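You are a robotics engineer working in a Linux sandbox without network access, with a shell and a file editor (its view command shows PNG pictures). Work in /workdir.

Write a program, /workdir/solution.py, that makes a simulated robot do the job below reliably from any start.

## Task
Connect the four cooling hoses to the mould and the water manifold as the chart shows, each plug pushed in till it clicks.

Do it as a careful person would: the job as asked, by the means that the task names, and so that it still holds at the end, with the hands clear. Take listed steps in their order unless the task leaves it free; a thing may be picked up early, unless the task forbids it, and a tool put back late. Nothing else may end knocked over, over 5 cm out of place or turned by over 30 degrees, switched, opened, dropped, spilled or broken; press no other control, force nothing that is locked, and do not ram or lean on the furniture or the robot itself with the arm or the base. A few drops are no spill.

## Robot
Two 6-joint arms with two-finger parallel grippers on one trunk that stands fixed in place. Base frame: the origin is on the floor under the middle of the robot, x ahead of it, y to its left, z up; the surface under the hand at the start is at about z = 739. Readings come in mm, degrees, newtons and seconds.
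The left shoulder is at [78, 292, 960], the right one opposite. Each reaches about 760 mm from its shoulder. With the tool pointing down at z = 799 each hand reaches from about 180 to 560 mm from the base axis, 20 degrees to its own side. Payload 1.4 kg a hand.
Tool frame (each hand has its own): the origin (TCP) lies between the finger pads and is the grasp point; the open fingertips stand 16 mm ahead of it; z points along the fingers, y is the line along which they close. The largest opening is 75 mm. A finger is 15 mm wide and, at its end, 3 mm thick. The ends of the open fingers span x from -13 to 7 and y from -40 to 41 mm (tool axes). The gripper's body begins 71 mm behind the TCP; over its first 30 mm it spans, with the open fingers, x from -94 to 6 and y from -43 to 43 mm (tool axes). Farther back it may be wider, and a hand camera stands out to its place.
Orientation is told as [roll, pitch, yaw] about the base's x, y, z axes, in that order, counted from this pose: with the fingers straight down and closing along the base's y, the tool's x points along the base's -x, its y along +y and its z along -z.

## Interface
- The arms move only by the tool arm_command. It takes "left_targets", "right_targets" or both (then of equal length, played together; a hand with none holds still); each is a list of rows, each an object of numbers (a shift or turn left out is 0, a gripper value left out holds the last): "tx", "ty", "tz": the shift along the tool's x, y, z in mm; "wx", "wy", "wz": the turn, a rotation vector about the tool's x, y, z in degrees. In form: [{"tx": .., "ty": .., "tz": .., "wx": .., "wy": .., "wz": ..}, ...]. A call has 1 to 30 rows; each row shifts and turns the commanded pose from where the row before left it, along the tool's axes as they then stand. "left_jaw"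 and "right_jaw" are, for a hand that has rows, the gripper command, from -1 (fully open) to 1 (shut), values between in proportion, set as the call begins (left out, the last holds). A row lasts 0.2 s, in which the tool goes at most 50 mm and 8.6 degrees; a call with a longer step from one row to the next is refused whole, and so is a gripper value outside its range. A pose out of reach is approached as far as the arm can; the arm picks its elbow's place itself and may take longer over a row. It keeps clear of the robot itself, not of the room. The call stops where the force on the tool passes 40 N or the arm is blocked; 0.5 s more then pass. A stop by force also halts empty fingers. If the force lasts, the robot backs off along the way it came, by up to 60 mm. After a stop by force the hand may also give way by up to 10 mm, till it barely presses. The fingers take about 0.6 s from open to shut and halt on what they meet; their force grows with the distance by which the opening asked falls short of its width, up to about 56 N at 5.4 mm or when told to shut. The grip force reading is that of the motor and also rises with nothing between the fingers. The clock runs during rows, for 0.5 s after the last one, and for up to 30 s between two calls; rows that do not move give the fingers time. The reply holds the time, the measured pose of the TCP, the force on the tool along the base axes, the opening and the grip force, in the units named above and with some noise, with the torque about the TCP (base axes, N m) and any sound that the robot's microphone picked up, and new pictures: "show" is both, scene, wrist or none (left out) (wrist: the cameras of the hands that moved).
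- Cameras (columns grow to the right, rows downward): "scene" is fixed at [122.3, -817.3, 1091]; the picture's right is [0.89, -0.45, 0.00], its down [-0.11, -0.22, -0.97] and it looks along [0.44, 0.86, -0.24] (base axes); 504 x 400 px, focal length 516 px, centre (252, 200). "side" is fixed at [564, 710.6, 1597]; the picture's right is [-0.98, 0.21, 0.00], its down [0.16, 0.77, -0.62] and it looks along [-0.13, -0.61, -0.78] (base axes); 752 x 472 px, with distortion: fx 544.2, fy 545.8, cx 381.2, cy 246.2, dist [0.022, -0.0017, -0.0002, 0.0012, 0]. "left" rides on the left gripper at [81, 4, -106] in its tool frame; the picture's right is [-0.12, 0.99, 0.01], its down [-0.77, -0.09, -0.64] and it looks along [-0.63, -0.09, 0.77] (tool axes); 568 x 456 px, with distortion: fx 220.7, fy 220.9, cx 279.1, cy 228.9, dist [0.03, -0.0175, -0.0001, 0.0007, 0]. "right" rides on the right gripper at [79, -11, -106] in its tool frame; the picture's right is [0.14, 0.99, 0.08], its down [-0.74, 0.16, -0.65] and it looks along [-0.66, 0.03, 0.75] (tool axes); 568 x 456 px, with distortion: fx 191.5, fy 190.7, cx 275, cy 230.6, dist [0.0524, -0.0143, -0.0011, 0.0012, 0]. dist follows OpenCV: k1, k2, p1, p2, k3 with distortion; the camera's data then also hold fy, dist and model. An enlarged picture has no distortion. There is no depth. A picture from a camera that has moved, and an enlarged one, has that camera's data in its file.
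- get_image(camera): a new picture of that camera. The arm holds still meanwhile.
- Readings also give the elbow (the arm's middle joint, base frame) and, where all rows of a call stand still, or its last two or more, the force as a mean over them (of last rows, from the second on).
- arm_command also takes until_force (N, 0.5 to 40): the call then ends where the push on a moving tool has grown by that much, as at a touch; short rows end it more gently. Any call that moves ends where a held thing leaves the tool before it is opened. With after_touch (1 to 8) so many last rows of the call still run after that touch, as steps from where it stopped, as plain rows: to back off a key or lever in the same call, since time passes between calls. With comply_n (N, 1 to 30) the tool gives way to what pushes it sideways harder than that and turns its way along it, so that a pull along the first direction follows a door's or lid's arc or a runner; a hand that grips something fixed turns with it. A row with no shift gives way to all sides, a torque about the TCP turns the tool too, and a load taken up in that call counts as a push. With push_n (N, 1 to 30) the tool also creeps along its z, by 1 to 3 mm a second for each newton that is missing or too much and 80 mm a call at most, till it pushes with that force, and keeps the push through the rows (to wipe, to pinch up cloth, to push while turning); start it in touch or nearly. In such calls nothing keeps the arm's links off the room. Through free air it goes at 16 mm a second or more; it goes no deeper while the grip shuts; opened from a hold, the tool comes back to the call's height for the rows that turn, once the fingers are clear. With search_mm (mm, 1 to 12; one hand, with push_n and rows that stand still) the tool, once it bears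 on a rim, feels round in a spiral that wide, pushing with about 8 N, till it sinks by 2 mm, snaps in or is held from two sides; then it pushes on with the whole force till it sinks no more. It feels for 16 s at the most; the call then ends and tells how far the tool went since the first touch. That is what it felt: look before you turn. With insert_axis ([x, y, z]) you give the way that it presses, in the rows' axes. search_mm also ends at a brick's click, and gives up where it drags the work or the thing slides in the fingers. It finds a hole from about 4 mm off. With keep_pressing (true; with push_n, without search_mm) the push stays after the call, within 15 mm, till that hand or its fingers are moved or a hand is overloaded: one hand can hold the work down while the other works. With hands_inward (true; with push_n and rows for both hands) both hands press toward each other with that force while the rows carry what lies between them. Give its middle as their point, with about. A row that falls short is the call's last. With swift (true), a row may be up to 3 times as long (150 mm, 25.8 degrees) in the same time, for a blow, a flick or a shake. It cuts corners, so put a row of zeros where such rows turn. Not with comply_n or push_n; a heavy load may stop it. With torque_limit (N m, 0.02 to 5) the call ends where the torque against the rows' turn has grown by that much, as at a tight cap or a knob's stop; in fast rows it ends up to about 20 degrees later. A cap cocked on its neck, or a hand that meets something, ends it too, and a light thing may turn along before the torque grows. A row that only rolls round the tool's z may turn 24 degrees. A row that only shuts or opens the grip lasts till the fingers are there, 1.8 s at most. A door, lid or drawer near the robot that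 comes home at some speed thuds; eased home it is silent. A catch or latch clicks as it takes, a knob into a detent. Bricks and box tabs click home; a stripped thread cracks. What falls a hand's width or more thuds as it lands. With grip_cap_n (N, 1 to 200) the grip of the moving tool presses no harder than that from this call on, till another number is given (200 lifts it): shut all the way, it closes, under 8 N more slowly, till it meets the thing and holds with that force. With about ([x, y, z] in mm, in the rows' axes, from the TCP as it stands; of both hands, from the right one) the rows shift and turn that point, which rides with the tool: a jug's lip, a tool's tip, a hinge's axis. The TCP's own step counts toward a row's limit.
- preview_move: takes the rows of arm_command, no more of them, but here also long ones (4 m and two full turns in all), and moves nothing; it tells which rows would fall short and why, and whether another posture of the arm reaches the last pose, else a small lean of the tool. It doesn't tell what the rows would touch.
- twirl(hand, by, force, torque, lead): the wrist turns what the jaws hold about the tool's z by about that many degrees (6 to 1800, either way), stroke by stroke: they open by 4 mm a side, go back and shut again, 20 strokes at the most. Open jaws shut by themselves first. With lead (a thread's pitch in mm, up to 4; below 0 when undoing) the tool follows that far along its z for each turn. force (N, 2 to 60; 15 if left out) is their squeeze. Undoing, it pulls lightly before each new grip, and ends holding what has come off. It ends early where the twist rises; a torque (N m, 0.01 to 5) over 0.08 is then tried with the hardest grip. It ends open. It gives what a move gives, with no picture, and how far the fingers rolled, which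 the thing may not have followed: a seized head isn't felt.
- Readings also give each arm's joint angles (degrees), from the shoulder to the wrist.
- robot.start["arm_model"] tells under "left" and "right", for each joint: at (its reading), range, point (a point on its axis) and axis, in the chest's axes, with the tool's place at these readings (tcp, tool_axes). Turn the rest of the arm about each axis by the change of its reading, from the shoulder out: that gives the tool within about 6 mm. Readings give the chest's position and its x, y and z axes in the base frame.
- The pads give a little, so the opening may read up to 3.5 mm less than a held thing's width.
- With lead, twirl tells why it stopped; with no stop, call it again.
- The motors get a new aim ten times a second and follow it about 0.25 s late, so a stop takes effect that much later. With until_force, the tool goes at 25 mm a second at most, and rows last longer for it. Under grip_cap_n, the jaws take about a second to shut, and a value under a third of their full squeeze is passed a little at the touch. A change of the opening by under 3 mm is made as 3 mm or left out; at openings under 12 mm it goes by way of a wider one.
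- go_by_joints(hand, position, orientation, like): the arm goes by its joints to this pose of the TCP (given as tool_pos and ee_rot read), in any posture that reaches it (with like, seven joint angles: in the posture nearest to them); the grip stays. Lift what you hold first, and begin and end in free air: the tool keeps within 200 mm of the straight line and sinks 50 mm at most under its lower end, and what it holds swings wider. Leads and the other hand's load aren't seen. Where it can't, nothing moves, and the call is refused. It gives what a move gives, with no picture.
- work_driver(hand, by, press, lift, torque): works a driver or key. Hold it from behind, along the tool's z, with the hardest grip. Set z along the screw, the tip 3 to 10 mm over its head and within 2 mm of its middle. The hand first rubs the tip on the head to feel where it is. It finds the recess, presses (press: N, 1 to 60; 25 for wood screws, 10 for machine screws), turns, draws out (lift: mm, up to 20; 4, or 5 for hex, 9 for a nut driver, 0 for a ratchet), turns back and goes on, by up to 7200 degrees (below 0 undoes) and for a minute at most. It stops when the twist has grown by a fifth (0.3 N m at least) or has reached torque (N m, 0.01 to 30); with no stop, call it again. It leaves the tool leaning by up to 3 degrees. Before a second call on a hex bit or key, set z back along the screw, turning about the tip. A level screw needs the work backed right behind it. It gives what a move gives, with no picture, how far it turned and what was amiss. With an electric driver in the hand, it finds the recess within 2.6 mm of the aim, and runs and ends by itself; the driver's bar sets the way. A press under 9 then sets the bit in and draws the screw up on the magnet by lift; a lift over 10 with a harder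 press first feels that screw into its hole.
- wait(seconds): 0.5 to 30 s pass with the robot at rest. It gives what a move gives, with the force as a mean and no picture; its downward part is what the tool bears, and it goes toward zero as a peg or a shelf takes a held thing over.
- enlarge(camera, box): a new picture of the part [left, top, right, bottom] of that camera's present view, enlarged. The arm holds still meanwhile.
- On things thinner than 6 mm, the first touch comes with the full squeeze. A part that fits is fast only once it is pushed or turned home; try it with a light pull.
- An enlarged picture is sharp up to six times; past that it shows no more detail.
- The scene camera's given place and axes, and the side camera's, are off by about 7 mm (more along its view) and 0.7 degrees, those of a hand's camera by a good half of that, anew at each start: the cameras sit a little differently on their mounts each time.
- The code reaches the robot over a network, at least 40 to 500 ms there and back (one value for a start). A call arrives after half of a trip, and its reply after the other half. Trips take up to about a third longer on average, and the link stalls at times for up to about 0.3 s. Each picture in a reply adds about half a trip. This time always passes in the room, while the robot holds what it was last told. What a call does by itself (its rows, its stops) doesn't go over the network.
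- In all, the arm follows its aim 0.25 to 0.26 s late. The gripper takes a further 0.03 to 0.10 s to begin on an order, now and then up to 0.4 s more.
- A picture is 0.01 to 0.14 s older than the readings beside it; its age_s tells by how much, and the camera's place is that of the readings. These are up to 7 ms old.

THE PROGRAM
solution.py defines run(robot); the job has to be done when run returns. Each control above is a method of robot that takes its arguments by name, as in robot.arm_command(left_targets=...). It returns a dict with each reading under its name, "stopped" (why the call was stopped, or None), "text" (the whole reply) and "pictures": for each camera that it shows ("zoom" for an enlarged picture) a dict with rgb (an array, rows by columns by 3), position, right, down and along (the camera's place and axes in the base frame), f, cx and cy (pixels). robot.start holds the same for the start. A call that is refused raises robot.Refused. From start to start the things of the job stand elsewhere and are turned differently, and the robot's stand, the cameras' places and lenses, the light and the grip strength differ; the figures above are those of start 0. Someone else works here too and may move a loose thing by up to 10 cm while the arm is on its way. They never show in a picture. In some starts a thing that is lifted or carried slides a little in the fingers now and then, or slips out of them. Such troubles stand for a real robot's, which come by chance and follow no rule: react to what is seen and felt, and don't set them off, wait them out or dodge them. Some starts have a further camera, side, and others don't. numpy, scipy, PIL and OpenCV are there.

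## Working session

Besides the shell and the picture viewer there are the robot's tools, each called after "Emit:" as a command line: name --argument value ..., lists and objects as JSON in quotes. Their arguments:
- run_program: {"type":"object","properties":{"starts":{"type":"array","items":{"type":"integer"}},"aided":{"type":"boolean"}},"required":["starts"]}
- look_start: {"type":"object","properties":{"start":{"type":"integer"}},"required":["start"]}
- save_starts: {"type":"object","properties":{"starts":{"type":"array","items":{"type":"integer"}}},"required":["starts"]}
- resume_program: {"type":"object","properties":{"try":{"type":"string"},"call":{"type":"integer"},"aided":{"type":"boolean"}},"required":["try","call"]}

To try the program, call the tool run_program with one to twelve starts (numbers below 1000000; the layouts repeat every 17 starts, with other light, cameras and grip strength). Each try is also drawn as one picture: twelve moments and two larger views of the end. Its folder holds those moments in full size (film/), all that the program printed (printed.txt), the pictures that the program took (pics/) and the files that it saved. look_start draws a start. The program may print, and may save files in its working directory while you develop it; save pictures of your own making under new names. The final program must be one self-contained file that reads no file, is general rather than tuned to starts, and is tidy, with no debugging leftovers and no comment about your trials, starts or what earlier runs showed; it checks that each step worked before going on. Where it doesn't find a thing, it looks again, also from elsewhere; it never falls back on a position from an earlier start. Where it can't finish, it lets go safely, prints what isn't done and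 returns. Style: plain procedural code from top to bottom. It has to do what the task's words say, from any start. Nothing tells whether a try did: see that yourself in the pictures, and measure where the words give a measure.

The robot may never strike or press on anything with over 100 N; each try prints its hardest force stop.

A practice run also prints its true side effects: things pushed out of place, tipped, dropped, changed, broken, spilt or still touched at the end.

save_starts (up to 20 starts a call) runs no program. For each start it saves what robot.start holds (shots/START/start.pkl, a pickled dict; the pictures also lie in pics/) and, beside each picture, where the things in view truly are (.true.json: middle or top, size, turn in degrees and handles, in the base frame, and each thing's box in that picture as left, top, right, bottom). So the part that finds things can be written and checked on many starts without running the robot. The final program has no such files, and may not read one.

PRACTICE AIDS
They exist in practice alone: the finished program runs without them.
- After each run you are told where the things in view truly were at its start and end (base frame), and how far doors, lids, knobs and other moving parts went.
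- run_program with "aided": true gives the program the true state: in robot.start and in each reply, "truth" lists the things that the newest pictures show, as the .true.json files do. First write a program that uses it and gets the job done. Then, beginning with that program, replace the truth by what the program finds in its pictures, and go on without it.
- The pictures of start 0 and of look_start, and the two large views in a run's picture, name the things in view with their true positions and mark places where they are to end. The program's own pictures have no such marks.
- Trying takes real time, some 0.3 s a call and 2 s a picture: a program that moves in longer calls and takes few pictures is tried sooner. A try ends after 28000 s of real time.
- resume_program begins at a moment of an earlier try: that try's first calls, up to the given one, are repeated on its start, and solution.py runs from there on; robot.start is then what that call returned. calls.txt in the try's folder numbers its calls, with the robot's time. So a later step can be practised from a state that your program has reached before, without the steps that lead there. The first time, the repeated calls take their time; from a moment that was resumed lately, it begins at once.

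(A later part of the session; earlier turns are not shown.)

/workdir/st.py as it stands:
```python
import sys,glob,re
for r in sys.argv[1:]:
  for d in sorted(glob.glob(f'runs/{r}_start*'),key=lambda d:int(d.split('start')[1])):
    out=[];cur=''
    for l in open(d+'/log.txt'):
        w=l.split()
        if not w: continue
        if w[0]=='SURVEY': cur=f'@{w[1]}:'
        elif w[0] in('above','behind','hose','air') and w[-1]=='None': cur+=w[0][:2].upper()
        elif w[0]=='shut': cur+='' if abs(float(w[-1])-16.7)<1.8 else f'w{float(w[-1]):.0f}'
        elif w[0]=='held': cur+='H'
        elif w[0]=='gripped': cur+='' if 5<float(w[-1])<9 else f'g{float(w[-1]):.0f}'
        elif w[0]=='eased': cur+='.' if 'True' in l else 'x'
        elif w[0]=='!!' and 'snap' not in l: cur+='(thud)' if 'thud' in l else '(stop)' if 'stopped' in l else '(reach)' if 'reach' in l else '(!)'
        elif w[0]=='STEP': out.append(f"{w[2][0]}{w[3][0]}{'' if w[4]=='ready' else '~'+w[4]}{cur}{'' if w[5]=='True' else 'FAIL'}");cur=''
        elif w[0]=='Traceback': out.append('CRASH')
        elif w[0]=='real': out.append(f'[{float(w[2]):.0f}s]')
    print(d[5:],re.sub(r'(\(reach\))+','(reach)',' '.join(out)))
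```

```bash
cd /workdir && cat src/d_rig.py src/e_plug.py
```

```text
# ---------------------------------------------------------------- the mould, the manifold and the chart

def brassiness(rgb):
    red, green, blue = np.moveaxis(rgb.astype(np.float32), -1, 0)
    return (np.minimum(red, green) - blue) / (green + blue + 20)


def ring_pixels(view):
    """Middles of the brass rings in a picture."""
    brass, found = cv2.GaussianBlur(brassiness(view["rgb"]), (0, 0), 0.7), []
    for level in (0.2, 0.15, 0.25, 0.1):
        outlines, family = cv2.findContours((brass > level).astype(np.uint8), cv2.RETR_CCOMP, cv2.CHAIN_APPROX_NONE)
        for i, outline in enumerate(outlines):
            if family[0, i, 3] < 0 or cv2.contourArea(outline) < 6:
                continue
            hole, whole = cv2.moments(outline), cv2.moments(outlines[family[0, i, 3]])
            inner, outer = (np.array([m["m10"], m["m01"]]) / m["m00"] for m in (hole, whole))
            if (1.5 < whole["m00"] / hole["m00"] < 5 and np.linalg.norm(inner - outer) < 0.1 * whole["m00"] ** 0.5
                    and all(np.linalg.norm(inner - other) > 4 for other in found)):
                found.append((inner + outer) / 2)
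    return found


def meeting_point(eyes, rays):
    across = np.eye(3) - rays[:, :, None] * rays[:, None, :]
    return np.linalg.solve(across.sum(axis=0), np.einsum("nij,nj->i", across, eyes))


def ring_points(views):
    """Places at which three or more rays to brass rings meet."""
    lines = np.array([[view["eye"], ray] for view in views
                      for ray in bearings(view, ring_pixels(view)) @ view["axes"].T]).reshape(-1, 2, 3)
    eyes, rays, bundles, points = lines[:, 0], lines[:, 1], [], []
    for i in range(len(lines)):
        normals = np.cross(rays[i], rays[:i])
        sines = np.linalg.norm(normals, axis=1)
        for j in np.flatnonzero((sines > 0.2) & (np.abs(np.sum(normals * (eyes[:i] - eyes[i]), axis=1)) < sines)):
            point = meeting_point(eyes[[i, j]], rays[[i, j]])
            if 350 < point[0] < 800 and 740 < point[2] < 860:
                bundles.append(np.linalg.norm(np.cross(point - eyes, rays), axis=1) < 2.5)
    while bundles and max(map(np.sum, bundles)) >= 3:
        best = max(bundles, key=np.sum)
        if np.ptp(rays[best], axis=0).max() > 0.1:
            points.append(meeting_point(eyes[best], rays[best]))
        bundles = [bundle & ~best for bundle in bundles]
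    return np.array(points)


def find_rig(views):
    """Fit the pattern of the ports to the rings seen, or None.  The rig's x points into the mould's face."""
    points = ring_points(views)
    pattern = np.array([[0, left, up] for left, up in PORTS.values()], float)
    manifold = np.outer(np.arange(8) >= 6, [0, MANIFOLD, 0])
    for (first, second), start in itertools.product(itertools.permutations(points, 2), (0, 1)):
        size, yaw = np.linalg.norm(first - second) / 160, heading(first - second) - 90
        shape = size * pattern + manifold
        gaps = np.linalg.norm((first + (shape - shape[start]) @ turn([0, 0, yaw]).T)[:, None] - points, axis=2)
        seen = gaps.min(axis=1) < 8
        if 0.85 < size < 1.15 and abs(yaw) < 45 and seen.sum() >= 6:
            rings = points[gaps.argmin(axis=1)]

            def ports_at(fit):
                return fit[:3] + (fit[4] * pattern + manifold) @ turn([0, 0, fit[3]]).T

            fit = least_squares(lambda fit: (ports_at(fit) - rings)[seen].ravel(), np.r_[first, yaw, size]).x
            return {"origin": fit[:3], "yaw": fit[3], "axes": turn([0, 0, fit[3]]), "size": fit[4], "seated": {},
                    "ports": dict(zip(PORTS, np.where(seen[:, None], rings, ports_at(fit))))}
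    return None


def chart_map(view):
    """The homography from the chart's drawing to the picture, found from its eight brown dots, or None."""
    brass = cv2.GaussianBlur(brassiness(view["rgb"]), (0, 0), 1.0)
    for width, level in itertools.product((7, 5, 3), (0.22, 0.16, 0.29, 0.36)):
        blobs = cv2.morphologyEx((brass > level).astype(np.uint8), cv2.MORPH_OPEN, np.ones((width, width), np.uint8))
        _, _, boxes, middles = cv2.connectedComponentsWithStats(blobs)
        dots = middles[(boxes[:, 2:4].max(axis=1) < 45) & (boxes[:, 4] > 0.55 * boxes[:, 2] * boxes[:, 3])][:30]
        for corners in itertools.permutations(dots, 3):
            guess = cv2.getAffineTransform(CHART_DOTS[[0, 3, 4]], np.float32(corners))
            scale = np.sqrt(max(np.linalg.det(guess[:, :2]), 0))
            gaps = np.linalg.norm(cv2.transform(CHART_DOTS[:, None], guess) - dots, axis=2)
            if gaps[:6].min(axis=1).max() >= 25 * scale or len(set(gaps[:6].argmin(axis=1))) < 6:
                continue
            mapping = cv2.findHomography(CHART_DOTS[:6], dots[gaps[:6].argmin(axis=1)])[0]
            if mapping is None:
                continue
            gaps = np.linalg.norm(cv2.perspectiveTransform(CHART_DOTS[:, None], mapping) - dots, axis=2)
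            if gaps.min(axis=1).max() < 35 * scale and len(set(gaps.argmin(axis=1))) == 8:
                back, fits = cv2.findHomography(dots[gaps.argmin(axis=1)], CHART_DOTS, cv2.RANSAC, 6.0)
                if back is not None and fits.all():
                    return np.linalg.pinv(back)
    return None


def read_chart(view):
    """The two ports for each hose, by the colour of the line that leaves each dot.  None if unreadable."""
    mapping = chart_map(view)
    if mapping is None:
        return None
    angles = np.radians(np.arange(0, 360, 5))
    spokes = np.arange(15, 20)[:, None, None] * np.c_[np.cos(angles), np.sin(angles)]
    rings = np.array([sample(view["rgb"], cv2.perspectiveTransform(dot + spokes, mapping)).mean(axis=0)
                      for dot in CHART_DOTS])
    rings = np.float32(rings / np.median(rings[:6], axis=(0, 1)))
    circuit = {colour: [] for colour in HUES}
    for port, ring, hues in zip(PORTS, rings, cv2.cvtColor(rings, cv2.COLOR_RGB2HSV)[..., 0]):
        hue = hues[np.ptp(ring, axis=1).argmax()]
        circuit[min(HUES, key=lambda colour: abs(wrap(hue - HUES[colour][0])))].append(port)
    return circuit if all(len(ports) == 2 for ports in circuit.values()) else None


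def in_rig(rig, points):
    return (points - rig["origin"]) @ rig["axes"]


def from_rig(rig, points):
    return rig["origin"] + np.asarray(points, float) @ rig["axes"].T


def at_height(rig, position, height):
    return np.r_[position[:2], rig["origin"][2] + height]


def anchor_at(rig, port):
    """Where the hose leaves the plug that sits in a port."""
    return rig["ports"][port] - 44 * rig["axes"][:, 0]


def is_short(rig, ends):
    """Whether the hose between two ports is one of the short ones, which loop back into the mould."""
    return np.linalg.norm(rig["ports"][ends[0]] - rig["ports"][ends[1]]) < 230


def box_gap(points, low, high):
    """Distance of each point from a box; below zero inside."""
    outside = np.maximum(low - points, points - high)
    return np.linalg.norm(np.maximum(outside, 0), axis=-1) + np.minimum(outside.max(axis=-1), 0)


def clearance(rig, points):
    """Distance of each point from the mould, the manifold and the plugs in them."""
    local = in_rig(rig, points)
    gaps = [box_gap(local - [0, left, 0], *rig["size"] * np.array(corners)) for left, *corners in BLOCKS]
    for port in rig["seated"]:
        offset = local - in_rig(rig, rig["ports"][port])
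        gaps.append(np.linalg.norm(offset - np.clip(offset, [-38, 0, 0], 0), axis=-1) - PLUG_RADIUS)
    return np.min(gaps, axis=0)


def hose_gap(rig, points):
    """About how far the nearest of some points is from the hoses that stand out of the ports or loop between them."""
    share, curves = np.linspace(0, 1, 24)[:, None], []
    bulge = 4 * share * (1 - share) * (rig["axes"] @ [-97, 0, -12])
    for port, colour in rig["seated"].items():
        mate = next(mate for mate in rig["seated"] if rig["seated"][mate] == colour and is_short(rig, (port, mate)))
        curves.append(anchor_at(rig, port) + (3 - 2 * share) * share ** 2 * (rig["ports"][mate] - rig["ports"][port]) + bulge)
    return cdist(points, np.reshape(curves, (-1, 3))).min(initial=np.inf) - 10


def on_bench(rig, points, margin):
    """Whether points lie over the free part of the table, by a margin inside its edges."""
    inside = box_gap(in_rig(rig, points)[..., :2], BENCH[0][:2], BENCH[1][:2]) < -margin
    return inside & (clearance(rig, points) > max(margin, 1))


def align_to_port(rig, view, port):
    """Shift a view's camera by what it misses the port's brass ring, if that shows clearly."""
    left, up = np.meshgrid(np.arange(-90, 91) / 5, np.arange(-90, 91) / 5)
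    offsets = np.dstack([0 * left, left, up]) @ rig["axes"].T
    patch = sample(np.clip(brassiness(view["rgb"]), 0, 0.3), project(view, rig["ports"][port] + offsets))
    ring = np.clip(2.2 - np.abs(np.hypot(left, up) / rig["size"] - 7.5), 0, 1)[35:-35, 35:-35]
    _, score, _, (column, row) = cv2.minMaxLoc(cv2.matchTemplate(patch, ring.astype(np.float32), cv2.TM_CCOEFF_NORMED))
    dbg("  port", view["n"], score, offsets[row + 55, column + 55] @ rig["axes"])  #D
    if score > 0.5:
        view["eye"] = view["eye"] - offsets[row + 55, column + 55]
    return offsets[row + 55, column + 55] * (score > 0.5)


# ---------------------------------------------------------------- seeing the hoses and plugs

def colour_maps(view):
    """How much of each hose colour each pixel has.  Brass counts as yellow."""
    if "maps" not in view:
        rgb = cv2.GaussianBlur(view["rgb"].astype(np.float32), (0, 0), 0.7) + 4
        pixels = rgb[::4, ::4].reshape(-1, 3)
        grey = pixels[(np.ptp(pixels, axis=1) < 0.27 * pixels.max(axis=1)) & (pixels.min(axis=1) > 55)]
        cast = np.median(grey / grey.mean(axis=1, keepdims=True), axis=0) if len(grey) > 200 else np.float32(1)
        hue, saturation, _ = cv2.split(cv2.cvtColor(rgb / cast, cv2.COLOR_RGB2HSV))
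        strength = np.clip((saturation - 0.2) / 0.3, 0, 1)
        view["maps"] = {colour: strength * (np.abs(wrap(hue - middle)) < width) for colour, (middle, width) in HUES.items()}
    return view["maps"]


def any_colour(view):
    return sum(colour_maps(view).values())


def outline(view, tips, axes, size):
    """Points on the outlines of plugs as a camera sees them, and the outward directions there."""
    tips, axes = np.reshape(tips, (-1, 1, 3)), np.reshape(axes, (-1, 1, 3))
    middles = tips - size * OUTLINE[:, :1] * axes
    sight = unit(middles - view["eye"])
    side = unit(np.cross(axes, sight))
    along, round_rim = np.cross(sight, side), np.cross(axes, side)
    tilt = np.sum(along * round_rim, axis=-1, keepdims=True)
    cosine, sine = np.cos(np.radians(OUTLINE[:, 2:])), np.sin(np.radians(OUTLINE[:, 2:]))
    points = middles + size * OUTLINE[:, 1:2] * (cosine * side + sine * np.sign(tilt) * round_rim)
    return points, unit(cosine * (np.abs(tilt) + 1e-6) * side + sine * along)


def shades(view, colour, points):
    """How much the points near outlines show of what belongs there: the hose's colour or brass."""
    maps, pixels = colour_maps(view), project(view, points)
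    return np.where(ON_SLEEVE, sample(maps[colour], pixels), sample(maps["yellow"], pixels))


def contrast(view, colour, tips, axes, size, band=1.5):
    """For each outline point, from -1 to 1, how well the picture bears out a plug's edge there."""
    points, outward = outline(view, tips, axes, size)
    return shades(view, colour, points - band * outward) - shades(view, colour, points + band * outward)


def find_edges(view, plug, size, reach):
    """The edges within reach of a plug's outline, as normals of planes through the camera, scaled by their trust."""
    points, outward = outline(view, plug["tip"], plug["axis"], size)
    steps = np.arange(-reach - 1, reach + 1.01, 0.2)[:, None]
    profile = shades(view, plug["colour"], points + steps[..., None] * outward)
    drop = np.maximum(profile[:-10] - profile[10:], 0)
    middle = steps[5:-5]
    peak = middle[(drop * (1 - 0.3 * np.abs(middle) / reach)).argmax(axis=0), 0]
    near = drop ** 2 * (np.abs(middle - peak) < 1.5) + 1e-9
    edges = points[0] + outward[0] * ((near * middle).sum(axis=0) / near.sum(axis=0))[:, None]
    sight = unit(edges - view["eye"])
    normals = unit(outward[0] - sight * np.sum(sight * outward[0], axis=1, keepdims=True))
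    return normals * np.clip(2.5 * drop.max(axis=0) - 0.6, 0, 1)[:, None] * view.get("trusted", 1)


def fit_plug(views, plug, size, expectation):
    """Move a plug till its outline lies on the edges in the pictures.  expectation gives further residuals."""
    def posed(x):
        return dict(plug, tip=x[:3], axis=unit(x[3:6]))

    def misses(x, planes):
        gaps = [np.sum((outline(view, x[:3], unit(x[3:6]), size)[0][0] - view["eye"]) * normals, axis=1)
                + blur * np.linalg.norm(normals, axis=1) for view, normals, blur in zip(views, planes, x[6:])]
        return np.r_[np.tanh(np.concatenate(gaps) / (0.5 * reach)), np.linalg.norm(x[3:6]) - 30, x[6:] / 0.3,
                     expectation(posed(x))]

    x = np.r_[plug["tip"], 30 * plug["axis"], np.zeros(len(views))]
    for reach in (5, 4, 3, 2, 2):
        planes = [find_edges(view, posed(x), size, reach) for view in views]
        x = least_squares(misses, x, args=(planes,), method="lm", max_nfev=25).x
    scores = [contrast(view, plug["colour"], x[:3], unit(x[3:6]), size).mean() for view in views]
    return dict(posed(x), scores=scores)


def on_table(rig, view, pixels, height):
    rays = bearings(view, pixels) @ view["axes"].T
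    return view["eye"] + rays * (rig["origin"][2] + height - view["eye"][2]) / np.minimum(rays[:, 2:], -0.01)


def lying(rig):
    """The expectation for a loose plug: most likely flat on the table."""
    def expectation(plug):
        height = middle_of(plug)[2] - rig["origin"][2] - PLUG_RADIUS * rig["size"]
        return [np.arcsinh(height / 2), min(height + 2, 0), plug["axis"][2] / 0.15]
    return expectation


def middle_of(plug):
    return plug["tip"] - 27 * plug["axis"]


def near_to(guess):
    """The expectation for a plug in the air: about where it was seen before."""
    return lambda plug: np.r_[(middle_of(plug) - middle_of(guess)) / 6, (plug["axis"] - guess["axis"]) / 0.06]


def brass_patches(view):
    """How many pixels each pixel lies inside a patch of brass, and the pixels at which that is greatest."""
    brass = colour_maps(view)["yellow"]
    patches = ndimage.binary_fill_holes(brass > 0.3) & (cv2.blur(brass, (9, 9)) > 0.1)
    thickness = cv2.distanceTransform(patches.astype(np.uint8), cv2.DIST_L2, 5)
    return thickness, np.argwhere((thickness > 2) & (thickness == ndimage.maximum_filter(thickness, 5)))[:, ::-1]


def loose_plugs(rig, view):
    """The plugs that lie loose in a picture: thick brass patches that have a plug's outline."""
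    thickness, pixels = brass_patches(view)
    spots = on_table(rig, view, pixels, PLUG_RADIUS)
    radii = thickness[pixels[:, 1], pixels[:, 0]] * ((spots - view["eye"]) @ view["axes"][:, 2]) / view["f"]
    turns = [(turn([0, 0, yaw]), [ahead, aside, 0]) for yaw in range(0, 360, 8)
             for ahead in range(18, 37, 3) for aside in (-3, 0, 3)]
    shifts, axes = np.array([[frame @ shift, frame[:, 0]] for frame, shift in turns]).transpose(1, 0, 2)
    tried, plugs = [], []
    for i in np.argsort(-radii):
        spot = spots[i]
        sight = np.linspace(spot, view["eye"], 80)
        if (radii[i] < 6 or any(np.linalg.norm(spot - other) < 12 for other in tried) or not on_bench(rig, spot, 0)
                or clearance(rig, sight).min() < 1):
            continue
        tried.append(spot)
        scores = np.array([contrast(view, colour, spot + shifts, axes, rig["size"], 2.2).mean(axis=1) for colour in HUES])
        colour, best = np.unravel_index(scores.argmax(), scores.shape)
        opposite = np.where(axes @ axes[best] < 0, scores[colour], -1).argmax()
        fits = [fit_plug([view], {"colour": list(HUES)[colour], "tip": spot + shifts[k], "axis": axes[k]},
                         rig["size"], lying(rig)) for k in (best, opposite) if scores[colour, k] > 0.3]
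        plugs += [dict(plug, view=view) for plug in fits if plug["scores"][0] > (0.6 if plug["colour"] == "yellow" else 0.47)]
    return distinct(plugs)


def plug_in_air(rig, views, colour, expected):
    """The plug of a colour that two pictures show in the air, roughly where it is expected, or None."""
    size, ((first, pixels), (second, _)) = rig["size"], map(brass_patches, views)
    axes = np.array([axes_along(expected["axis"]) @ plug_axes(yaw, pitch)[:, 0]
                     for pitch in range(-70, 71, 10) for yaw in range(-80, 81, 10)] * 4)
    shifts = axes * np.repeat([20, 25, 30, 35], len(axes) // 4)[:, None]
    tried, plugs = [], []
    for ray in bearings(views[0], pixels) @ views[0]["axes"].T:
        spots = views[0]["eye"] + np.arange(100, 500, 2)[:, None] * ray
        radii = np.array([sample(thickness, project(view, spots[None]))[0] * ((spots - view["eye"]) @ view["axes"][:, 2])
                          / view["f"] for view, thickness in zip(views, (first, second))])
        near = np.linalg.norm(spots - middle_of(expected), axis=1) < 100
        radii = radii.mean(axis=0) * (near & (radii.min(axis=0) > 4) & (radii.max(axis=0) < 13))
        spot = spots[radii.argmax()]
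        if radii.max() < 5.5 or any(np.linalg.norm(spot - other) < 10 for other in tried):
            continue
        tried.append(spot)
        best = sum(contrast(view, colour, spot + shifts, axes, size, 3).mean(axis=1) for view in views).argmax()
        guess = {"colour": colour, "tip": spot + shifts[best], "axis": axes[best]}
        plugs.append(fit_plug(views, guess, size, near_to(guess)))
    return max((plug for plug in plugs if min(plug["scores"]) > 0.4), key=lambda plug: sum(plug["scores"]), default=None)


def trace_hose(rig, views, port):
    """Points 8 mm apart along the hose that leaves a port, as far as both pictures show it."""
    line, direction, seen, glimpsed = [anchor_at(rig, port)], -rig["axes"][:, 0], 0, 0
    maps = [cv2.GaussianBlur(colour_maps(view)[rig["seated"][port]], (0, 0), 3.5 * view["f"] / np.linalg.norm(view["eye"] - line[0]))
            for view in views]
    steps = np.mgrid[8:9, -7:7:29j, -7:7:29j].reshape(3, -1).T
    while len(line) < min(glimpsed + 6, 28):
        ahead = line[-1] + 8 * unit(steps) @ axes_along(direction).T
        shown = np.array([sample(blurred, project(view, ahead[None]))[0] for blurred, view in zip(maps, views)])
        best = np.argmax(shown.sum(axis=0) + 0.4 * unit(steps)[:, 0])
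        direction = unit(12 * direction + ahead[best] - line[-1])
        line.append(ahead[best])
        seen = len(line) if shown[:, best].min() > 0.3 else seen
        glimpsed = len(line) if shown[:, best].max() > 0.3 else glimpsed
    return np.array(line[:seen])


def distinct(plugs):
    """The best of each group of sightings of one plug."""
    kept = []
    for plug in sorted(plugs, key=lambda plug: -plug["scores"][0]):
        if all(np.linalg.norm((middle_of(plug) - middle_of(other))[:2]) > (30 if plug["colour"] == other["colour"] else 14)
               for other in kept):
            kept.append(plug)
    return kept
```

```bash
cd /workdir && python3 st.py 021; cat src/g_act.py src/z_run.py
```

```text
021_start0 2l@50:. 6l~fetch@60:. 3r@74:. 5r~fetch@84:. 1l~lay@98: Fl@105:. Rr~lay@115: Rr@122:. 4l@132:. 1l@142:. [1085s]
021_start2 5r~lay@50: 2l~lay@57: 2l~lay@64: 2l@71:. 6l~fetch@81:. 3r@97:xxx. 5r~fetch@118:. 1l~lay@132: Fl@139:. 4l~lay@149: Rl@156:. 4l@166:. 1l@176:. [1568s]
021_start4 2l@56:. 6l~fetch@66:. 3r@80:. 5r~fetch@90:AI. 1l~lay@106: Fr@113:(stop)FAIL Fr@120:. Rr~lay@130: 4l~lay@137: Rr@144:(stop)FAIL Rr@151:. 4l@161:. 1l@171:. [1333s]
021_start5 2l@50:. 6l~fetch@60:. 3r~lay@74: 3r~lay@81: 3r@88:. 5r~fetch@98:. Fr~lay@114: Fr@121:. 4l~lay@131: Rr~lay@138: Rr@145:. 4r@155:(thud)FAIL 4r@164:. 1l~lay@174: 1l@183:(stop)FAIL 1l@192:. [1380s]
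021_start6 1l~lay@52: 2l@59:(stop)FAIL 6l~lay@66: 6r@73:. 2r~fetch@83:. 3r~lay@97: 3r@104:. 5r~fetch@114:. Fr~lay@130: 1l~lay@137: Fr@144:(stop)xH(stop)FAIL Rr@154:. 1r~lay@168: 4r@179:. 1l@193:(stop)FAIL 1r@204:. [1456s]
021_start9 2l@50:. 6l~fetch@60:. 3r~lay@74: 3r@81:. 5r~fetch@91:(stop)xH(stop)FAIL 5r~fetch@107:g0FAIL 1l~lay@116: 5r~fetch@123:g0FAIL 5r~fetch@132:g0FAIL Fr@141:. Rr~lay@151: Rr@158:. 5r~fetch@168:g0FAIL 4l@177:. 1r@187:. 5r~fetch@197:g0FAIL 5r~fetch@206:g0FAIL [1425s]
021_start10 Fl~lay@50: 2l~lay@57: 2l@64:. 6l~fetch@74:. 5r@88:FAIL 5l@97:. 3l~fetch@123:. 1l~lay@137: Fl@144:. Rr@154:. 4l@164:. 1l@174:. [1344s]
021_start12 2l@50:. 6l~fetch@60:. 3r@74:. 5r~fetch@84:FAIL 5r@101:ABFAIL 5r~fetch@108:. Fr~lay@124: 1l~lay@131: Fr@138:. 4l~lay@148: Rr~lay@155: Rr@162:. 4l@172:. 1l@182:. [1401s]
021_start14 2l@50:. 6l~fetch@60:g0FAIL 6l~fetch@69:. 3r@83:. 5r~fetch@93:. Fl@107:. Rr~lay@117: Rr@124:. 4l@134:. 1l@144:. [1067s]
021_start16 2l@50:. 6l~fetch@60:. 3r~lay@74: 3r@81:. 5r~fetch@91:. Fr@105:. 4l~lay@115: Rr~lay@122: 4l~lay@129: Rl~lay@136: 4l~lay@143: 4l@150:. Rr@160:. 1l@170:. [1349s]
021_start20 2l@50:(stop). 6l~fetch@60:. 3r~lay@74: 3l@81:ABFAIL 3r@86:. 5r~fetch@96:. Fl~lay@110:HFAIL Fl@116:xx. 4l~lay@132: Rl@139:. 4l@149:. 1l@159:. [1236s]
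021_start28 2l@50:. 6l~fetch@60:. 5r~lay@74: 5l@81:. 3l~fetch@91:g12. 1l~lay@109: Fl@116:. 4l~lay@126: Rr~lay@133: Rr@140:(stop)FAIL Rr@147:. 4l@157:. 1l~lay@167: 1l@176:. [1348s]


# ---------------------------------------------------------------- handling the plugs

def holding(bot, rig, hand):
    return abs(bot["reply"][hand + "_width"] - GRIP_WIDTH * rig["size"]) < 2


def park(bot, hand):
    """Take a hand out of the way, by its joints if it can't get there in a straight line."""
    position, tool = mirrored(hand, *PARKED)
    if move(bot, hand, [(position, tool)]):
        return
    q = inverse(hand, position, tool).tolist()
    try:
        bot["reply"] = bot["robot"].go_by_joints(hand=hand, position=position.tolist(), orientation=[0, -PARKED[4], 0],
                                                 like=[-q[0], q[1], 0, q[2], q[3], 90 - q[4], -q[5]])
    except bot["robot"].Refused:
        return
    bot["command"][hand] = read_pose(bot["reply"], hand) if bot["reply"]["stopped"] else (position, tool)


def let_go(bot, rig, hand):
    """Open the fingers a little and take the hand up and away."""
    position, tool = tool_pose(bot, hand)
    move(bot, hand, [(position, tool)], opening=np.clip(bot["reply"][hand + "_width"] + 6, 26, 75), rest=3)
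    away = unit(UP - tool[:, 2])
    move(bot, hand, [(position + 30 * away, tool)], step=10)
    move(bot, hand, [(at_height(rig, position + 30 * (away - tool[:, 2]), 180), tool)], step=20)


def look_closely(bot, rig, step):
    """Look at the step's plug from above and from behind, and mend the step by that.  False if it is no longer there."""
    plug, hand, size = step["plug"], step["hand"], rig["size"]

    def adopt(seen):
        grasp = best_grasp(bot, rig, hand, seen, True)[1] if step["ready"] else None
        step.update(plug=seen, ready=grasp is not None, grasp=grasp or best_grasp(bot, rig, hand, seen, False)[1])
        return step["grasp"] is not None

    yaw = heading(plug["axis"]) + step["grasp"]["yaw"]
    poses = [(at_height(rig, middle_of(plug) - back * plug_axes(yaw, 0)[:, 0], 150), attitude(yaw, lean))
             for back, lean in ((0, 12), (32, 25), (65, 38))]
    move(bot, hand, [next((pose for pose in poses if leeway(bot, hand, pose) > 0), poses[0])], opening=45, rest=3)
    above = look_at(bot, hand, middle_of(plug), 65)
    near = [other for other in loose_plugs(rig, above)
            if other["colour"] == plug["colour"] and np.linalg.norm(middle_of(other) - middle_of(plug)) < 50]
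    dbg("  above", above["n"], [(in_rig(rig, p["tip"]), p["scores"]) for p in near] or None)  #D
    if not near or not adopt(near[0]):
        return False
    plug = step["plug"]
    position, tool, upward = grasp_pose(rig, plug, step["grasp"])
    hover = position + 62 * upward
    if not move(bot, hand, [(at_height(rig, hover, 140), tool), (hover, tool)], 25, step["grasp"]["opening"], rest=3):
        return False
    behind = look_at(bot, hand, middle_of(plug), 50)
    nearer = plug["tip"] + np.arange(-12, 70, 1.5)[:, None] * unit(above["eye"] - middle_of(plug))
    guess = dict(plug, tip=nearer[contrast(behind, plug["colour"], nearer, plug["axis"], size, 2.2).mean(axis=1).argmax()])
    plug = fit_plug([above, behind], guess, size, lying(rig))
    dbg("  behind", behind["n"], in_rig(rig, plug["tip"]), np.degrees(plug["axis"][2]), *plug["scores"], list(step["grasp"].values()) if min(plug["scores"]) > 0.25 else None)  #D
    return min(plug["scores"]) > 0.25 and adopt(plug)


def close_on(bot, hand, position, tool, upward, opening, pressing=0):
    """Bring the open fingers down to a pose and shut them.  True if they hold something."""
    lead = None
    if move(bot, hand, [(position + 57 * upward, tool)], 20, opening):
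        lead = creep(bot, hand, (position, tool), FINGERTIP, -upward, (47, 38, 30, 23), 1.3, 14)
    if lead is None or not move(bot, hand, [(position + lead - pressing * upward, tool)], step=4):
        return False
    down = (tool_pose(bot, hand)[0] - position) @ tool  #D
    n = look_at(bot, hand, position, 50)["n"]  #D
    drive(bot, {hand: []}, opening=0, rest=6)
    dbg("  shut", n, down, (tool_pose(bot, hand)[0] - position) @ tool, bot["reply"][hand + "_width"])  #D
    return bot["reply"][hand + "_width"] > 4


def pick(bot, rig, step):
    """Take the step's plug from the table.  A loose hose that is only just held is not taken to its port."""
    if not look_closely(bot, rig, step):
        return False
    hand, (position, tool, upward) = step["hand"], grasp_pose(rig, step["plug"], step["grasp"])
    picked = close_on(bot, hand, position, tool, upward, step["grasp"]["opening"], pressing=4)
    shallow = (tool_pose(bot, hand)[0] - position) @ upward > 8
    step["ready"] = step["ready"] and holding(bot, rig, hand) and not (shallow and step["anchor"] is None)
    return picked


def grip_hose(bot, rig, step):
    """Look at the hose that hangs from the step's anchor from both sides, and grip it.  Returns the grip, or None."""
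    hand, anchor = step["hand"], step["anchor"]
    for out, yaw in ((110, 80), (160, 65)):
        poses = {eye: (at_height(rig, anchor + rig["axes"] @ [-out, SIDE[eye] * 150, 0], 200),
                       attitude(rig["yaw"] - SIDE[eye] * yaw, 42)) for eye in HANDS}
        drive(bot, {eye: path_through(bot, eye, [poses[eye]]) for eye in HANDS}, opening=56, rest=4)
        span = [anchor, at_height(rig, anchor - 190 * rig["axes"][:, 0], 10)]
        line = trace_hose(rig, [look_at(bot, eye, span, 70) for eye in HANDS], step["other"])
        grip = hose_grip(bot, rig, hand, line)
        dbg("  hose", len(_D["views"]) - 2, len(line), grip and (in_rig(rig, grip["position"]), *list(grip.values())[2:]))  #D
        if grip is not None:
            break
    else:
        return None
    park(bot, OTHER[hand])
    position, tool = grip["position"], grip["tool"]
    bent = anchor + turn([0, 0, SIDE[hand] * max(grip["skew"] - 30, 0) * 0.6]) @ (position - anchor)
    if not (move(bot, hand, [(at_height(rig, position, 170), tool), (position + 45 * UP, tool)], 25)
            and move(bot, hand, [(position, tool), (bent, tool)], step=8)):
        return None
    dbg("  astride", look_at(bot, hand, position, 60)["n"], (tool_pose(bot, hand)[0] - bent) @ tool)  #D
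    drive(bot, {hand: []}, opening=0, rest=6)
    dbg("  gripped", bot["reply"][hand + "_width"])  #D
    lifted = bot["reply"][hand + "_width"] > 4 and move(bot, hand, [(bent + 15 * UP + 8 * unit(anchor - bent), tool)], step=10)
    return grip if lifted else None


def find_held_end(bot, rig, helper, colour, wanted):
    """Look with the helping hand for the plug that the other holds out by its hose."""
    views = []
    for yaw in (25, -45):
        tool = attitude(heading(-wanted["axis"]) - SIDE[helper] * yaw, 35)
        move(bot, helper, [(middle_of(wanted) + 60 * wanted["axis"] + 95 * UP, tool)], opening=70, rest=3)
        views.append(look_at(bot, helper, middle_of(wanted), 95))
    plug = plug_in_air(rig, views, colour, wanted)
    dbg("  air", views[0]["n"], plug and (in_rig(rig, plug["tip"]), (plug["tip"] - wanted["tip"]) @ axes_along(wanted["axis"]), np.degrees(plug["axis"] @ axes_along(wanted["axis"]))[1:], plug["scores"]))  #D
    return plug


def offer_plug(bot, rig, step):
    """Hold a gripped hose out toward the other hand, and turn it till both can get at its plug.

    Returns their two grasps, or None.
    """
    hand, anchor, grip, side = step["hand"], step["anchor"], step["grip"], SIDE[step["hand"]]
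    chord, rise = 0.88 * grip["length"], min((at_height(rig, anchor, 120) - anchor)[2], 0.55 * grip["length"])
    out = anchor + plug_axes(rig["yaw"] - side * 143, np.degrees(np.arcsin(rise / chord)))[:, 0] * chord
    ideal, aim = plug_axes(rig["yaw"] - side * 108, 12), np.array([rig["yaw"] - side * 108, 32])
    reach = 0.9 * (SHORT_HOSE - grip["length"])
    changes = np.array(sorted(itertools.product(range(-40, 41, 5), range(-70, 21, 5)), key=np.linalg.norm))
    for _ in range(4):
        aim = next((angles for angles in aim + changes
                    if in_free_air(bot, rig, hand, (out, plug_axes(*angles) @ attitude(0, grip["lean"])))), aim)
        dbg("  aim", aim)  #D
        moved = move(bot, hand, [(out, plug_axes(*aim) @ attitude(0, grip["lean"]))], step=10, rest=2)
        if not moved or bot["reply"][hand + "_width"] < 4:
            return None
        expected = {"tip": out + reach * ideal[:, 0], "axis": ideal[:, 0]}
        plug = step["plug"] = find_held_end(bot, rig, OTHER[hand], rig["seated"][step["other"]], expected)
        if plug is None:
            aim = aim + [0, 20]
            continue
        grasps = passing_poses(bot, rig, hand, plug)
        if grasps is not None:
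            return grasps
        aim, reach = aim - [1, 1.3] * np.degrees(np.arcsin(plug["axis"] @ ideal[:, 1:])), np.linalg.norm(plug["tip"] - out)
    return None


def fetch_end(bot, rig, step):
    """Get hold of the plug that hangs over the table's edge: lift its hose, pass it to the other hand and take it back."""
    hand, helper, step["grip"] = step["hand"], OTHER[step["hand"]], grip_hose(bot, rig, step)
    grasps = None if step["grip"] is None else offer_plug(bot, rig, step)
    if grasps is None:
        return False
    front, (position, tool, upward) = grasps
    picked = close_on(bot, helper, *front, FROM_THE_FRONT["opening"])
    if picked:
        snap(bot, "offered")  #D
        drive(bot, {hand: []}, opening=FROM_BEHIND["opening"], rest=5)
        picked = close_on(bot, hand, position + tool_pose(bot, helper)[0] - front[0], tool, upward, FROM_BEHIND["opening"])
    let_go(bot, rig, helper)
    park(bot, helper)
    return picked


def route_to(bot, rig, step, goal):
    """The poses by which a held plug goes over the other hoses to above its goal.

    A loose hose is drawn along straight and turned last.  A short one is too stiff to be turned on the table, where
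    it would sweep the others off: it is lifted clear, turned, and paid out again with its far end trailing.
    A hose with one end seated, at its anchor, is never stretched.
    """
    hand, anchor = step["hand"], step["anchor"]
    position, tool = tool_pose(bot, hand)
    swept = in_rig(rig, np.array([position, position - 220 * tool[:, 2], goal[0], goal[0] - 220 * goal[1][:, 2]]))[:, 1]
    hurdles = [in_rig(rig, rig["ports"][port]) for port in rig["seated"]]
    lowest = max([55, in_rig(rig, goal[0])[2] + 10]
                 + [up + 50 for _, left, up in hurdles if swept.min() - 40 < left < swept.max() + 40])
    reach = np.inf if anchor is None else max(np.linalg.norm(position - anchor), np.linalg.norm(goal[0] - anchor), 170)

    def aloft(point, height):
        local = in_rig(rig, point)
        point = from_rig(rig, [np.clip(local[0], -150, -78), local[1], height])
        if anchor is not None:
            level = at_height(rig, anchor, height)
            spare = np.sqrt(reach ** 2 - (level[2] - anchor[2]) ** 2)
            point = level + (point - level) * min(spare / np.linalg.norm(point - level), 1)
        return point

    if step["short"] and anchor is None and abs(turn_vector(goal[1] @ tool.T)[2]) > 45:
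        back = plug_axes(heading(goal[1][:, 0]) + step["grasp"]["yaw"], 0)[:, 0]
        return [(aloft(position, 300), tool)] + [(aloft(goal[0] + behind * back, height), goal[1])
                                                 for behind, height in ((190, 300), (70, 195), (0, lowest))]
    for height in (lowest, 150):
        route = [(aloft(position, height), tool), (aloft(goal[0], height), goal[1])]
        way = route[1][0] - route[0][0]
        if anchor is None and way @ step["plug"]["axis"] > 70:
            bends = [(route[1][0] - 50 * unit(way), axes) for _, axes in poses_between(*route, 9)]
            route[1:1] = [bend for bend in bends if leeway(bot, hand, bend) > 3][:1]
        if all(clearance(rig, hand_points(bot, hand, pose, 20)).min() > 8
               for leg in zip(route, route[1:]) for pose in poses_between(*leg, 8)):
            break
    return route


def carry(bot, rig, step, goal):
    """Take a held plug to a pose.  False if it was lost on the way."""
    hand, route = step["hand"], route_to(bot, rig, step, goal)
    position, tool = tool_pose(bot, hand)
    legs = [([(position + 25 * unit(UP - tool[:, 1] * tool[2, 1]), tool)], 10), (route, 18), ([goal], 14)]
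    return all(move(bot, hand, poses, pace, rest=1) and bot["reply"][hand + "_width"] > 4 for poses, pace in legs)


def watch_from(bot, rig, hand, port, bearing, height):
    """Bring the free hand to where its camera sees a port from the side."""
    yaw = rig["yaw"] - SIDE[hand] * bearing
    for distance in range(150, 400, 15):
        position = at_height(rig, rig["ports"][port] - 35 * rig["axes"][:, 0] - distance * turn([0, 0, yaw])[:, 0], height)
        if joint_room(joints_for(bot, hand, position, attitude(yaw, 54))) > 8:
            break
    move(bot, hand, [(position + 40 * UP, attitude(yaw, 54)), (position, attitude(yaw, 54))], opening=70, rest=3)


def see_hold(bot, rig, hand, port, held, colour):
    """How the plug lies in the fingers before its port, as both hands' cameras show it, with a score for that."""
    position, tool = tool_pose(bot, hand)
    plug = {"colour": colour, "tip": position + tool @ held["tip"], "axis": tool @ held["axis"]}
    scene = [rig["ports"][port], plug["tip"] - 56 * plug["axis"]]
    side, own = look_at(bot, OTHER[hand], scene, 25), look_at(bot, hand, scene, 20)
    align_to_port(rig, side, port)
    drift = align_to_port(rig, own, port)
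    own["trusted"] = OUTLINE[:, :1] > 51
    position, tool = own["tool"][0] - drift, own["tool"][1]

    def between_fingers(plug):
        return [(plug["tip"] - 36 * plug["axis"] - position) @ tool[:, 1] / 0.3, plug["axis"] @ tool[:, 1] / 0.03]

    guesses = [(middle_of(plug) + tool @ [x, 0, z], tool @ turn([0, pitch, 0]) @ held["axis"])
               for x in range(-14, 15, 2) for z in range(-12, 13, 2) for pitch in range(-24, 25, 4)]
    middles, axes = np.transpose(guesses, (1, 0, 2))
    best = contrast(side, colour, middles + 27 * axes, axes, rig["size"], 2).mean(axis=1).argmax()
    plug = fit_plug([side, own], dict(plug, **plug_at(middles[best], axes[best])), rig["size"], between_fingers)
    note(("hold", side["n"]), plug)  #D
    dbg("  hold", side["n"], plug["scores"][0], (plug["tip"] - position) @ tool @ attitude(0, HOLD_LEAN).T, np.degrees(plug["axis"] @ tool @ attitude(0, HOLD_LEAN).T)[1:])  #D
    return dict(held, tip=tool.T @ (plug["tip"] - position - drift), axis=tool.T @ plug["axis"], score=plug["scores"][0])


def measure_hold(bot, rig, hand, port, held, colour):
    """See a hold with the free hand's help, from one side after another till it is clear.  None if it never is."""
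    sightings = []
    for bearing, height in ((55, 140), (42, 185), (68, 160)):
        watch_from(bot, rig, OTHER[hand], port, bearing, height)
        sightings.append(see_hold(bot, rig, hand, port, held, colour))
        if sightings[-1]["score"] > 0.47:
            break
    return max((seen for seen in sightings if seen["score"] > 0.33), key=lambda seen: seen["score"], default=None)


def fits_at_port(bot, rig, hand, port, held):
    """Whether a plug held so is held firmly and can go home without the hand meeting the mould or the table."""
    position, tool = port_pose(rig, port, held, [SEAT_DEPTH * rig["size"], 0, 0])
    points = hand_points(bot, hand, (position, tool), GRIP_WIDTH)
    dbg("  fits", clearance(dict(rig, seated={}), points).min(), clearance(rig, points).min())  #D
    return (clearance(dict(rig, seated={}), points).min() > 0.5 and in_rig(rig, points)[:, 2].min() > 10
            and joint_room(joints_for(bot, hand, position, tool)) > 2)


def push_home(bot, rig, hand, port, held, aim, lead):
    """Enter the port and push harder and harder, straight through the plug, till it clicks."""
    mouth, inward = port_pose(rig, port, held, [0, *aim]), rig["axes"][:, 0]
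    torques = joint_torques(hand, joints_for(bot, hand, *mouth), inward, rig["ports"][port])
    lead = creep(bot, hand, mouth, held["tip"], inward, (24, 19, 14.5, 11, 8, 5.5, 3.5), 0.8, 38, lead)
    if lead is None:
        return False
    look_at(bot, OTHER[hand], rig["ports"][port] - 20 * inward, 45)  #D

    def press(depths, forces):
        path = [joints_for(bot, hand, mouth[0] + lead + depth * inward, mouth[1]) + force * torques / STIFFNESS
                for depth, force in np.broadcast(depths, forces)]
        return drive(bot, {hand: np.clip(path, JOINT_MIN, JOINT_MAX)})

    def tip_at(force):
        position, tool = tool_pose(bot, hand, -force * torques)
        return (position + tool @ held["tip"] - rig["ports"][port]) @ rig["axes"]

    going, clicked, force = press(np.arange(-1, 5), 0), False, 0
    dbg("  entered", aim, tip_at(0), lead)  #D
    while going and not clicked and force < 33:
        force += 3
        going = press(np.clip(tip_at(0)[0], 4, 20), [force - 1.5, force, force])
        clicked = any(sound in bot["reply"]["text"] for sound in ("snap", "click"))
        tip, felt = tip_at(force), np.linalg.norm(bot["reply"][hand + "_contact_force"])
        dbg("  push", force, tip, felt)  #D
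        missed = (force >= 12 and tip[0] < 3) or (force >= 15 and tip[0] < 4.4) or np.linalg.norm(tip[1:]) > 12
        going = going and holding(bot, rig, hand) and felt < 35.5 and not missed
    if not bot["reply"]["stopped"]:
        press(np.clip(tip_at(force)[0], 0, 20), np.linspace(force, 0, 8))
    dbg("  eased", tip_at(0), clicked, force)  #D
    if not clicked:
        press(np.linspace(tip_at(0)[0], -20, 8), 0)
    return clicked


def showing_pose(bot, rig, hand, port, gap):
    """The pose before a port at which the hand's own camera sees the port above the held plug."""
    held = planned_hold(bot, rig, hand, port)
    return port_pose(rig, port, held, [-gap, 0.45 * (bot["mount"][hand][0][1] + bot["errors"][hand][10]), -9.5])


def plug_in(bot, rig, hand, port, colour):
    """Push a plug that is held before its port in.  True once it has clicked.

    After a miss it is aimed a little aside, first against the pull of its hose.
    """
    held, (position, tool) = planned_hold(bot, rig, hand, port), showing_pose(bot, rig, hand, port, 29)
    sight = tool.T @ (rig["ports"][port] - position)
    snap(bot, "show " + port)  #D
    for aside, up in ((0, 0.5), (2, 0.5), (-2, 0.5), (0, 2.2), (0, -1.5)):
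        lead = creep(bot, hand, (position, tool), sight, rig["axes"][:, 0], (9, 6, 3, 0), 2, 38)
        if lead is None or not holding(bot, rig, hand):
            return False
        held = measure_hold(bot, rig, hand, port, held, colour)
        if held is None or not fits_at_port(bot, rig, hand, port, held):
            return False
        if push_home(bot, rig, hand, port, held, (aside * np.sign(lead @ rig["axes"][:, 1]), up), lead):
            return True
    return False


def push_again(bot, rig, port, gap):
    """Take hold of a plug that stands out of its port by a gap, and push it home."""
    hand = min(HANDS, key=lambda hand: reach_cost(bot, rig, hand, port))
    position, tool = port_pose(rig, port, planned_hold(bot, rig, hand, port), [SEAT_DEPTH * rig["size"] - gap, 0, 0])
    park(bot, OTHER[hand])
    move(bot, hand, [(position - 130 * tool[:, 2], tool)])
    if close_on(bot, hand, position, tool, -tool[:, 2], 28):
        plug_in(bot, rig, hand, port, rig["seated"][port])
    park(bot, OTHER[hand])
    let_go(bot, rig, hand)


# ---------------------------------------------------------------- the job

def get_bearings(bot):
    """Look round from many stances, measure the arms' errors, and find the rig."""
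    stations, rig = [], None
    for shift in ((0, 0, 0, 0, 0), (-30, 30, 15, -8, -4)):
        for stance in STANCES:
            move_both(bot, np.add(stance, shift), opening=0, rest=3)
            stations += [[look(bot, hand, WIDE), look(bot, hand, NARROW)] for hand in HANDS]
        tips = {hand: fingertip_ray([narrow for _, narrow in stations if narrow["hand"] == hand]) for hand in HANDS}
        miss = calibrate(bot, stations, {hand: ray for hand, ray in tips.items() if ray is not None})
        rig = find_rig([place_view(bot, view) for views in stations for view in views])
        dbg("calibrated", miss, bot["errors"], rig)  #D
        note("errors", bot["errors"]); note("rig", rig)  #D
        if rig is not None and miss < 1:
            break
    return rig


def get_circuit(bot, rig):
    """Read the chart that stands behind the manifold, till two pictures agree."""
    readings = []
    for stance, margin in itertools.product((STANCES[-1], (420, 250, 1100, -10, 60), (330, 120, 1050, 0, 65)), (170, 300)):
        move_both(bot, stance, rest=2)
        for hand in HANDS:
            circuit = read_chart(look_at(bot, hand, from_rig(rig, [[280, MANIFOLD + left, 170] for left in (-90, 90)]), margin))
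            if circuit is not None and circuit in readings:
                return circuit
            readings.append(circuit)
    return None


def go_to_lookout(bot, rig, ahead, aside, yaw):
    """Take the hands high over the table, first the one that may be in the other's way."""
    for hand in sorted(HANDS, key=lambda hand: SIDE[hand] * bot["command"][hand][0][1]):
        left = in_rig(rig, np.array([400, SIDE[hand] * aside, 0]))[1]
        if not move(bot, hand, [(from_rig(rig, [ahead, left, 260]), attitude(SIDE[hand] * yaw, 0))], opening=0, rest=2):
            park(bot, hand)


def survey(bot, rig, circuit):
    """Pictures of the table and the loose plugs in them, from one lookout after another while a plug is missing."""
    views, plugs = [], []
    free = {colour: len(set(ends) - set(rig["seated"])) for colour, ends in circuit.items()}
    due = {colour: count for colour, count in free.items() if count == 2 or not is_short(rig, circuit[colour])}
    for lookout in LOOKOUTS:
        go_to_lookout(bot, rig, *lookout)
        for hand, strip in itertools.product(HANDS, ((-100, 350), (230, 680))):
            views.append(look_at(bot, hand, [[x, SIDE[hand] * y, rig["origin"][2]] for x in (220, 620) for y in strip]))
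            plugs = distinct(plugs + loose_plugs(rig, views[-1]))
        if all(sum(plug["colour"] == colour for plug in plugs) >= count for colour, count in due.items()):
            break
    dbg("SURVEY", views[0]["n"], "call", _D["calls"], len(views), [(p["colour"][0], *in_rig(rig, middle_of(p)).round().astype(int).tolist(), round(heading(p["axis"])), round(100 * p["scores"][0])) for p in plugs])  #D
    return views, plugs


def seated_gap(bot, rig, port):
    """How far a port's plug is seen to stand out from home, from where the hands are; None if it isn't seen."""
    axis = rig["axes"][:, 0]
    home = {"colour": rig["seated"][port], "tip": rig["ports"][port] + SEAT_DEPTH * rig["size"] * axis, "axis": axis}

    def in_line(plug):
        return np.r_[np.cross(plug["tip"] - home["tip"], axis) / 1.5, np.cross(plug["axis"], axis) / 0.05]

    fits = [fit_plug([look_at(bot, hand, middle_of(home), 50)], home, rig["size"], in_line) for hand in HANDS]
    dbg("  seated", port, [(round(float(f["scores"][0]), 2), round(float((home["tip"] - f["tip"]) @ axis), 1)) for f in fits])  #D
    best = max(fits, key=lambda fit: fit["scores"][0])
    return (home["tip"] - best["tip"]) @ axis if best["scores"][0] > 0.3 else None


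def check_ports(bot, rig, ports):
    """See that the plugs in some ports sit home.  One that stands out is pushed in; an empty port counts as free again."""
    for lookout in LOOKOUTS[:3]:
        go_to_lookout(bot, rig, *lookout)
        gaps = {port: seated_gap(bot, rig, port) for port in ports}
        ports = [port for port, gap in gaps.items() if gap is None or gap > 4.5]
        if not ports:
            return True
        for port in ports:
            if gaps[port] is not None and lookout == LOOKOUTS[1]:
                push_again(bot, rig, port, gaps[port])
    for port in ports:
        del rig["seated"][port]
    return False


def put_back(bot, rig, views, step):
    """Take a held plug to where it can be let go: a free place on the table, or out where a begun short hose hangs."""
    if step.get("grip") and bot["reply"][step["hand"] + "_width"] < 10:
        move(bot, step["hand"], [(step["grip"]["position"] + lift * UP, step["grip"]["tool"]) for lift in (30, 8)], step=10)
    elif step["short"] and step["anchor"] is not None:
        side = SIDE[step["hand"]]
        position = at_height(rig, step["anchor"] + rig["axes"] @ [-165, -side * 135, 0], 110)
        pose = position, attitude(rig["yaw"] - side * 120, HOLD_LEAN)
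        move(bot, step["hand"], route_to(bot, rig, step, pose) + [pose], step=15)
    else:
        carry(bot, rig, step, laying_pose(bot, rig, views, step)[1])


def do_step(bot, rig, views, step):
    """Pick a plug up and put it into its port or, failing that, in a better place.  True if it went in."""
    hand, other = step["hand"], OTHER[step["hand"]]
    if step["plug"] is None:
        picked = fetch_end(bot, rig, step)
    else:
        park(bot, other)
        picked = pick(bot, rig, step)
    seated = (picked and step["ready"] and carry(bot, rig, step, showing_pose(bot, rig, hand, step["port"], 38))
              and plug_in(bot, rig, hand, step["port"], step["plug"]["colour"]))
    park(bot, other)
    if seated:
        rig["seated"][step["port"]] = step["plug"]["colour"]
    elif 4 < bot["reply"][hand + "_width"] < (75 if picked else 10):
        put_back(bot, rig, views, step)
    let_go(bot, rig, hand)
    snap(bot, "after " + step["port"])  #D
    dbg("STEP", "-", step["port"], hand, "fetch" if "grasp" not in step else "ready" if step["ready"] else "lay", bool(seated or picked and not step["ready"]))  #D
    return seated


def connect_hoses(bot, rig, circuit):
    """Go on step by step till all plugs are seen to sit home, or till nothing more can be done."""
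    setbacks = []
    while len(setbacks) < 24 and not (len(rig["seated"]) == len(PORTS) and check_ports(bot, rig, PORTS)):
        if bot["reply"]["time_s"] > _LIMIT or len(setbacks) > _SETBACKS: return  #D
        views, plugs = survey(bot, rig, circuit)
        step = choose_step(bot, rig, circuit, views, plugs, setbacks)
        if step is None:
            return
        if not do_step(bot, rig, views, dict(step)):
            setbacks.append(step)
            if step["anchor"] is not None:
                check_ports(bot, rig, [step["other"]])


def run(robot):
    bot = wake(robot)
    rig = get_bearings(bot)
    circuit = None if rig is None else get_circuit(bot, rig)
    dbg(circuit)  #D
    if circuit is not None:
        connect_hoses(bot, rig, circuit)
    move_both(bot, PARKED, opening=75, rest=3)
    if circuit is None:
        print("No hose is connected:", "the mould was not found." if rig is None else "the chart could not be read.")
    elif len(rig["seated"]) < len(PORTS):
        print("Not connected:", ", ".join(port for port in PORTS if port not in rig["seated"]))
    else:
        print("All four hoses are connected.")
```

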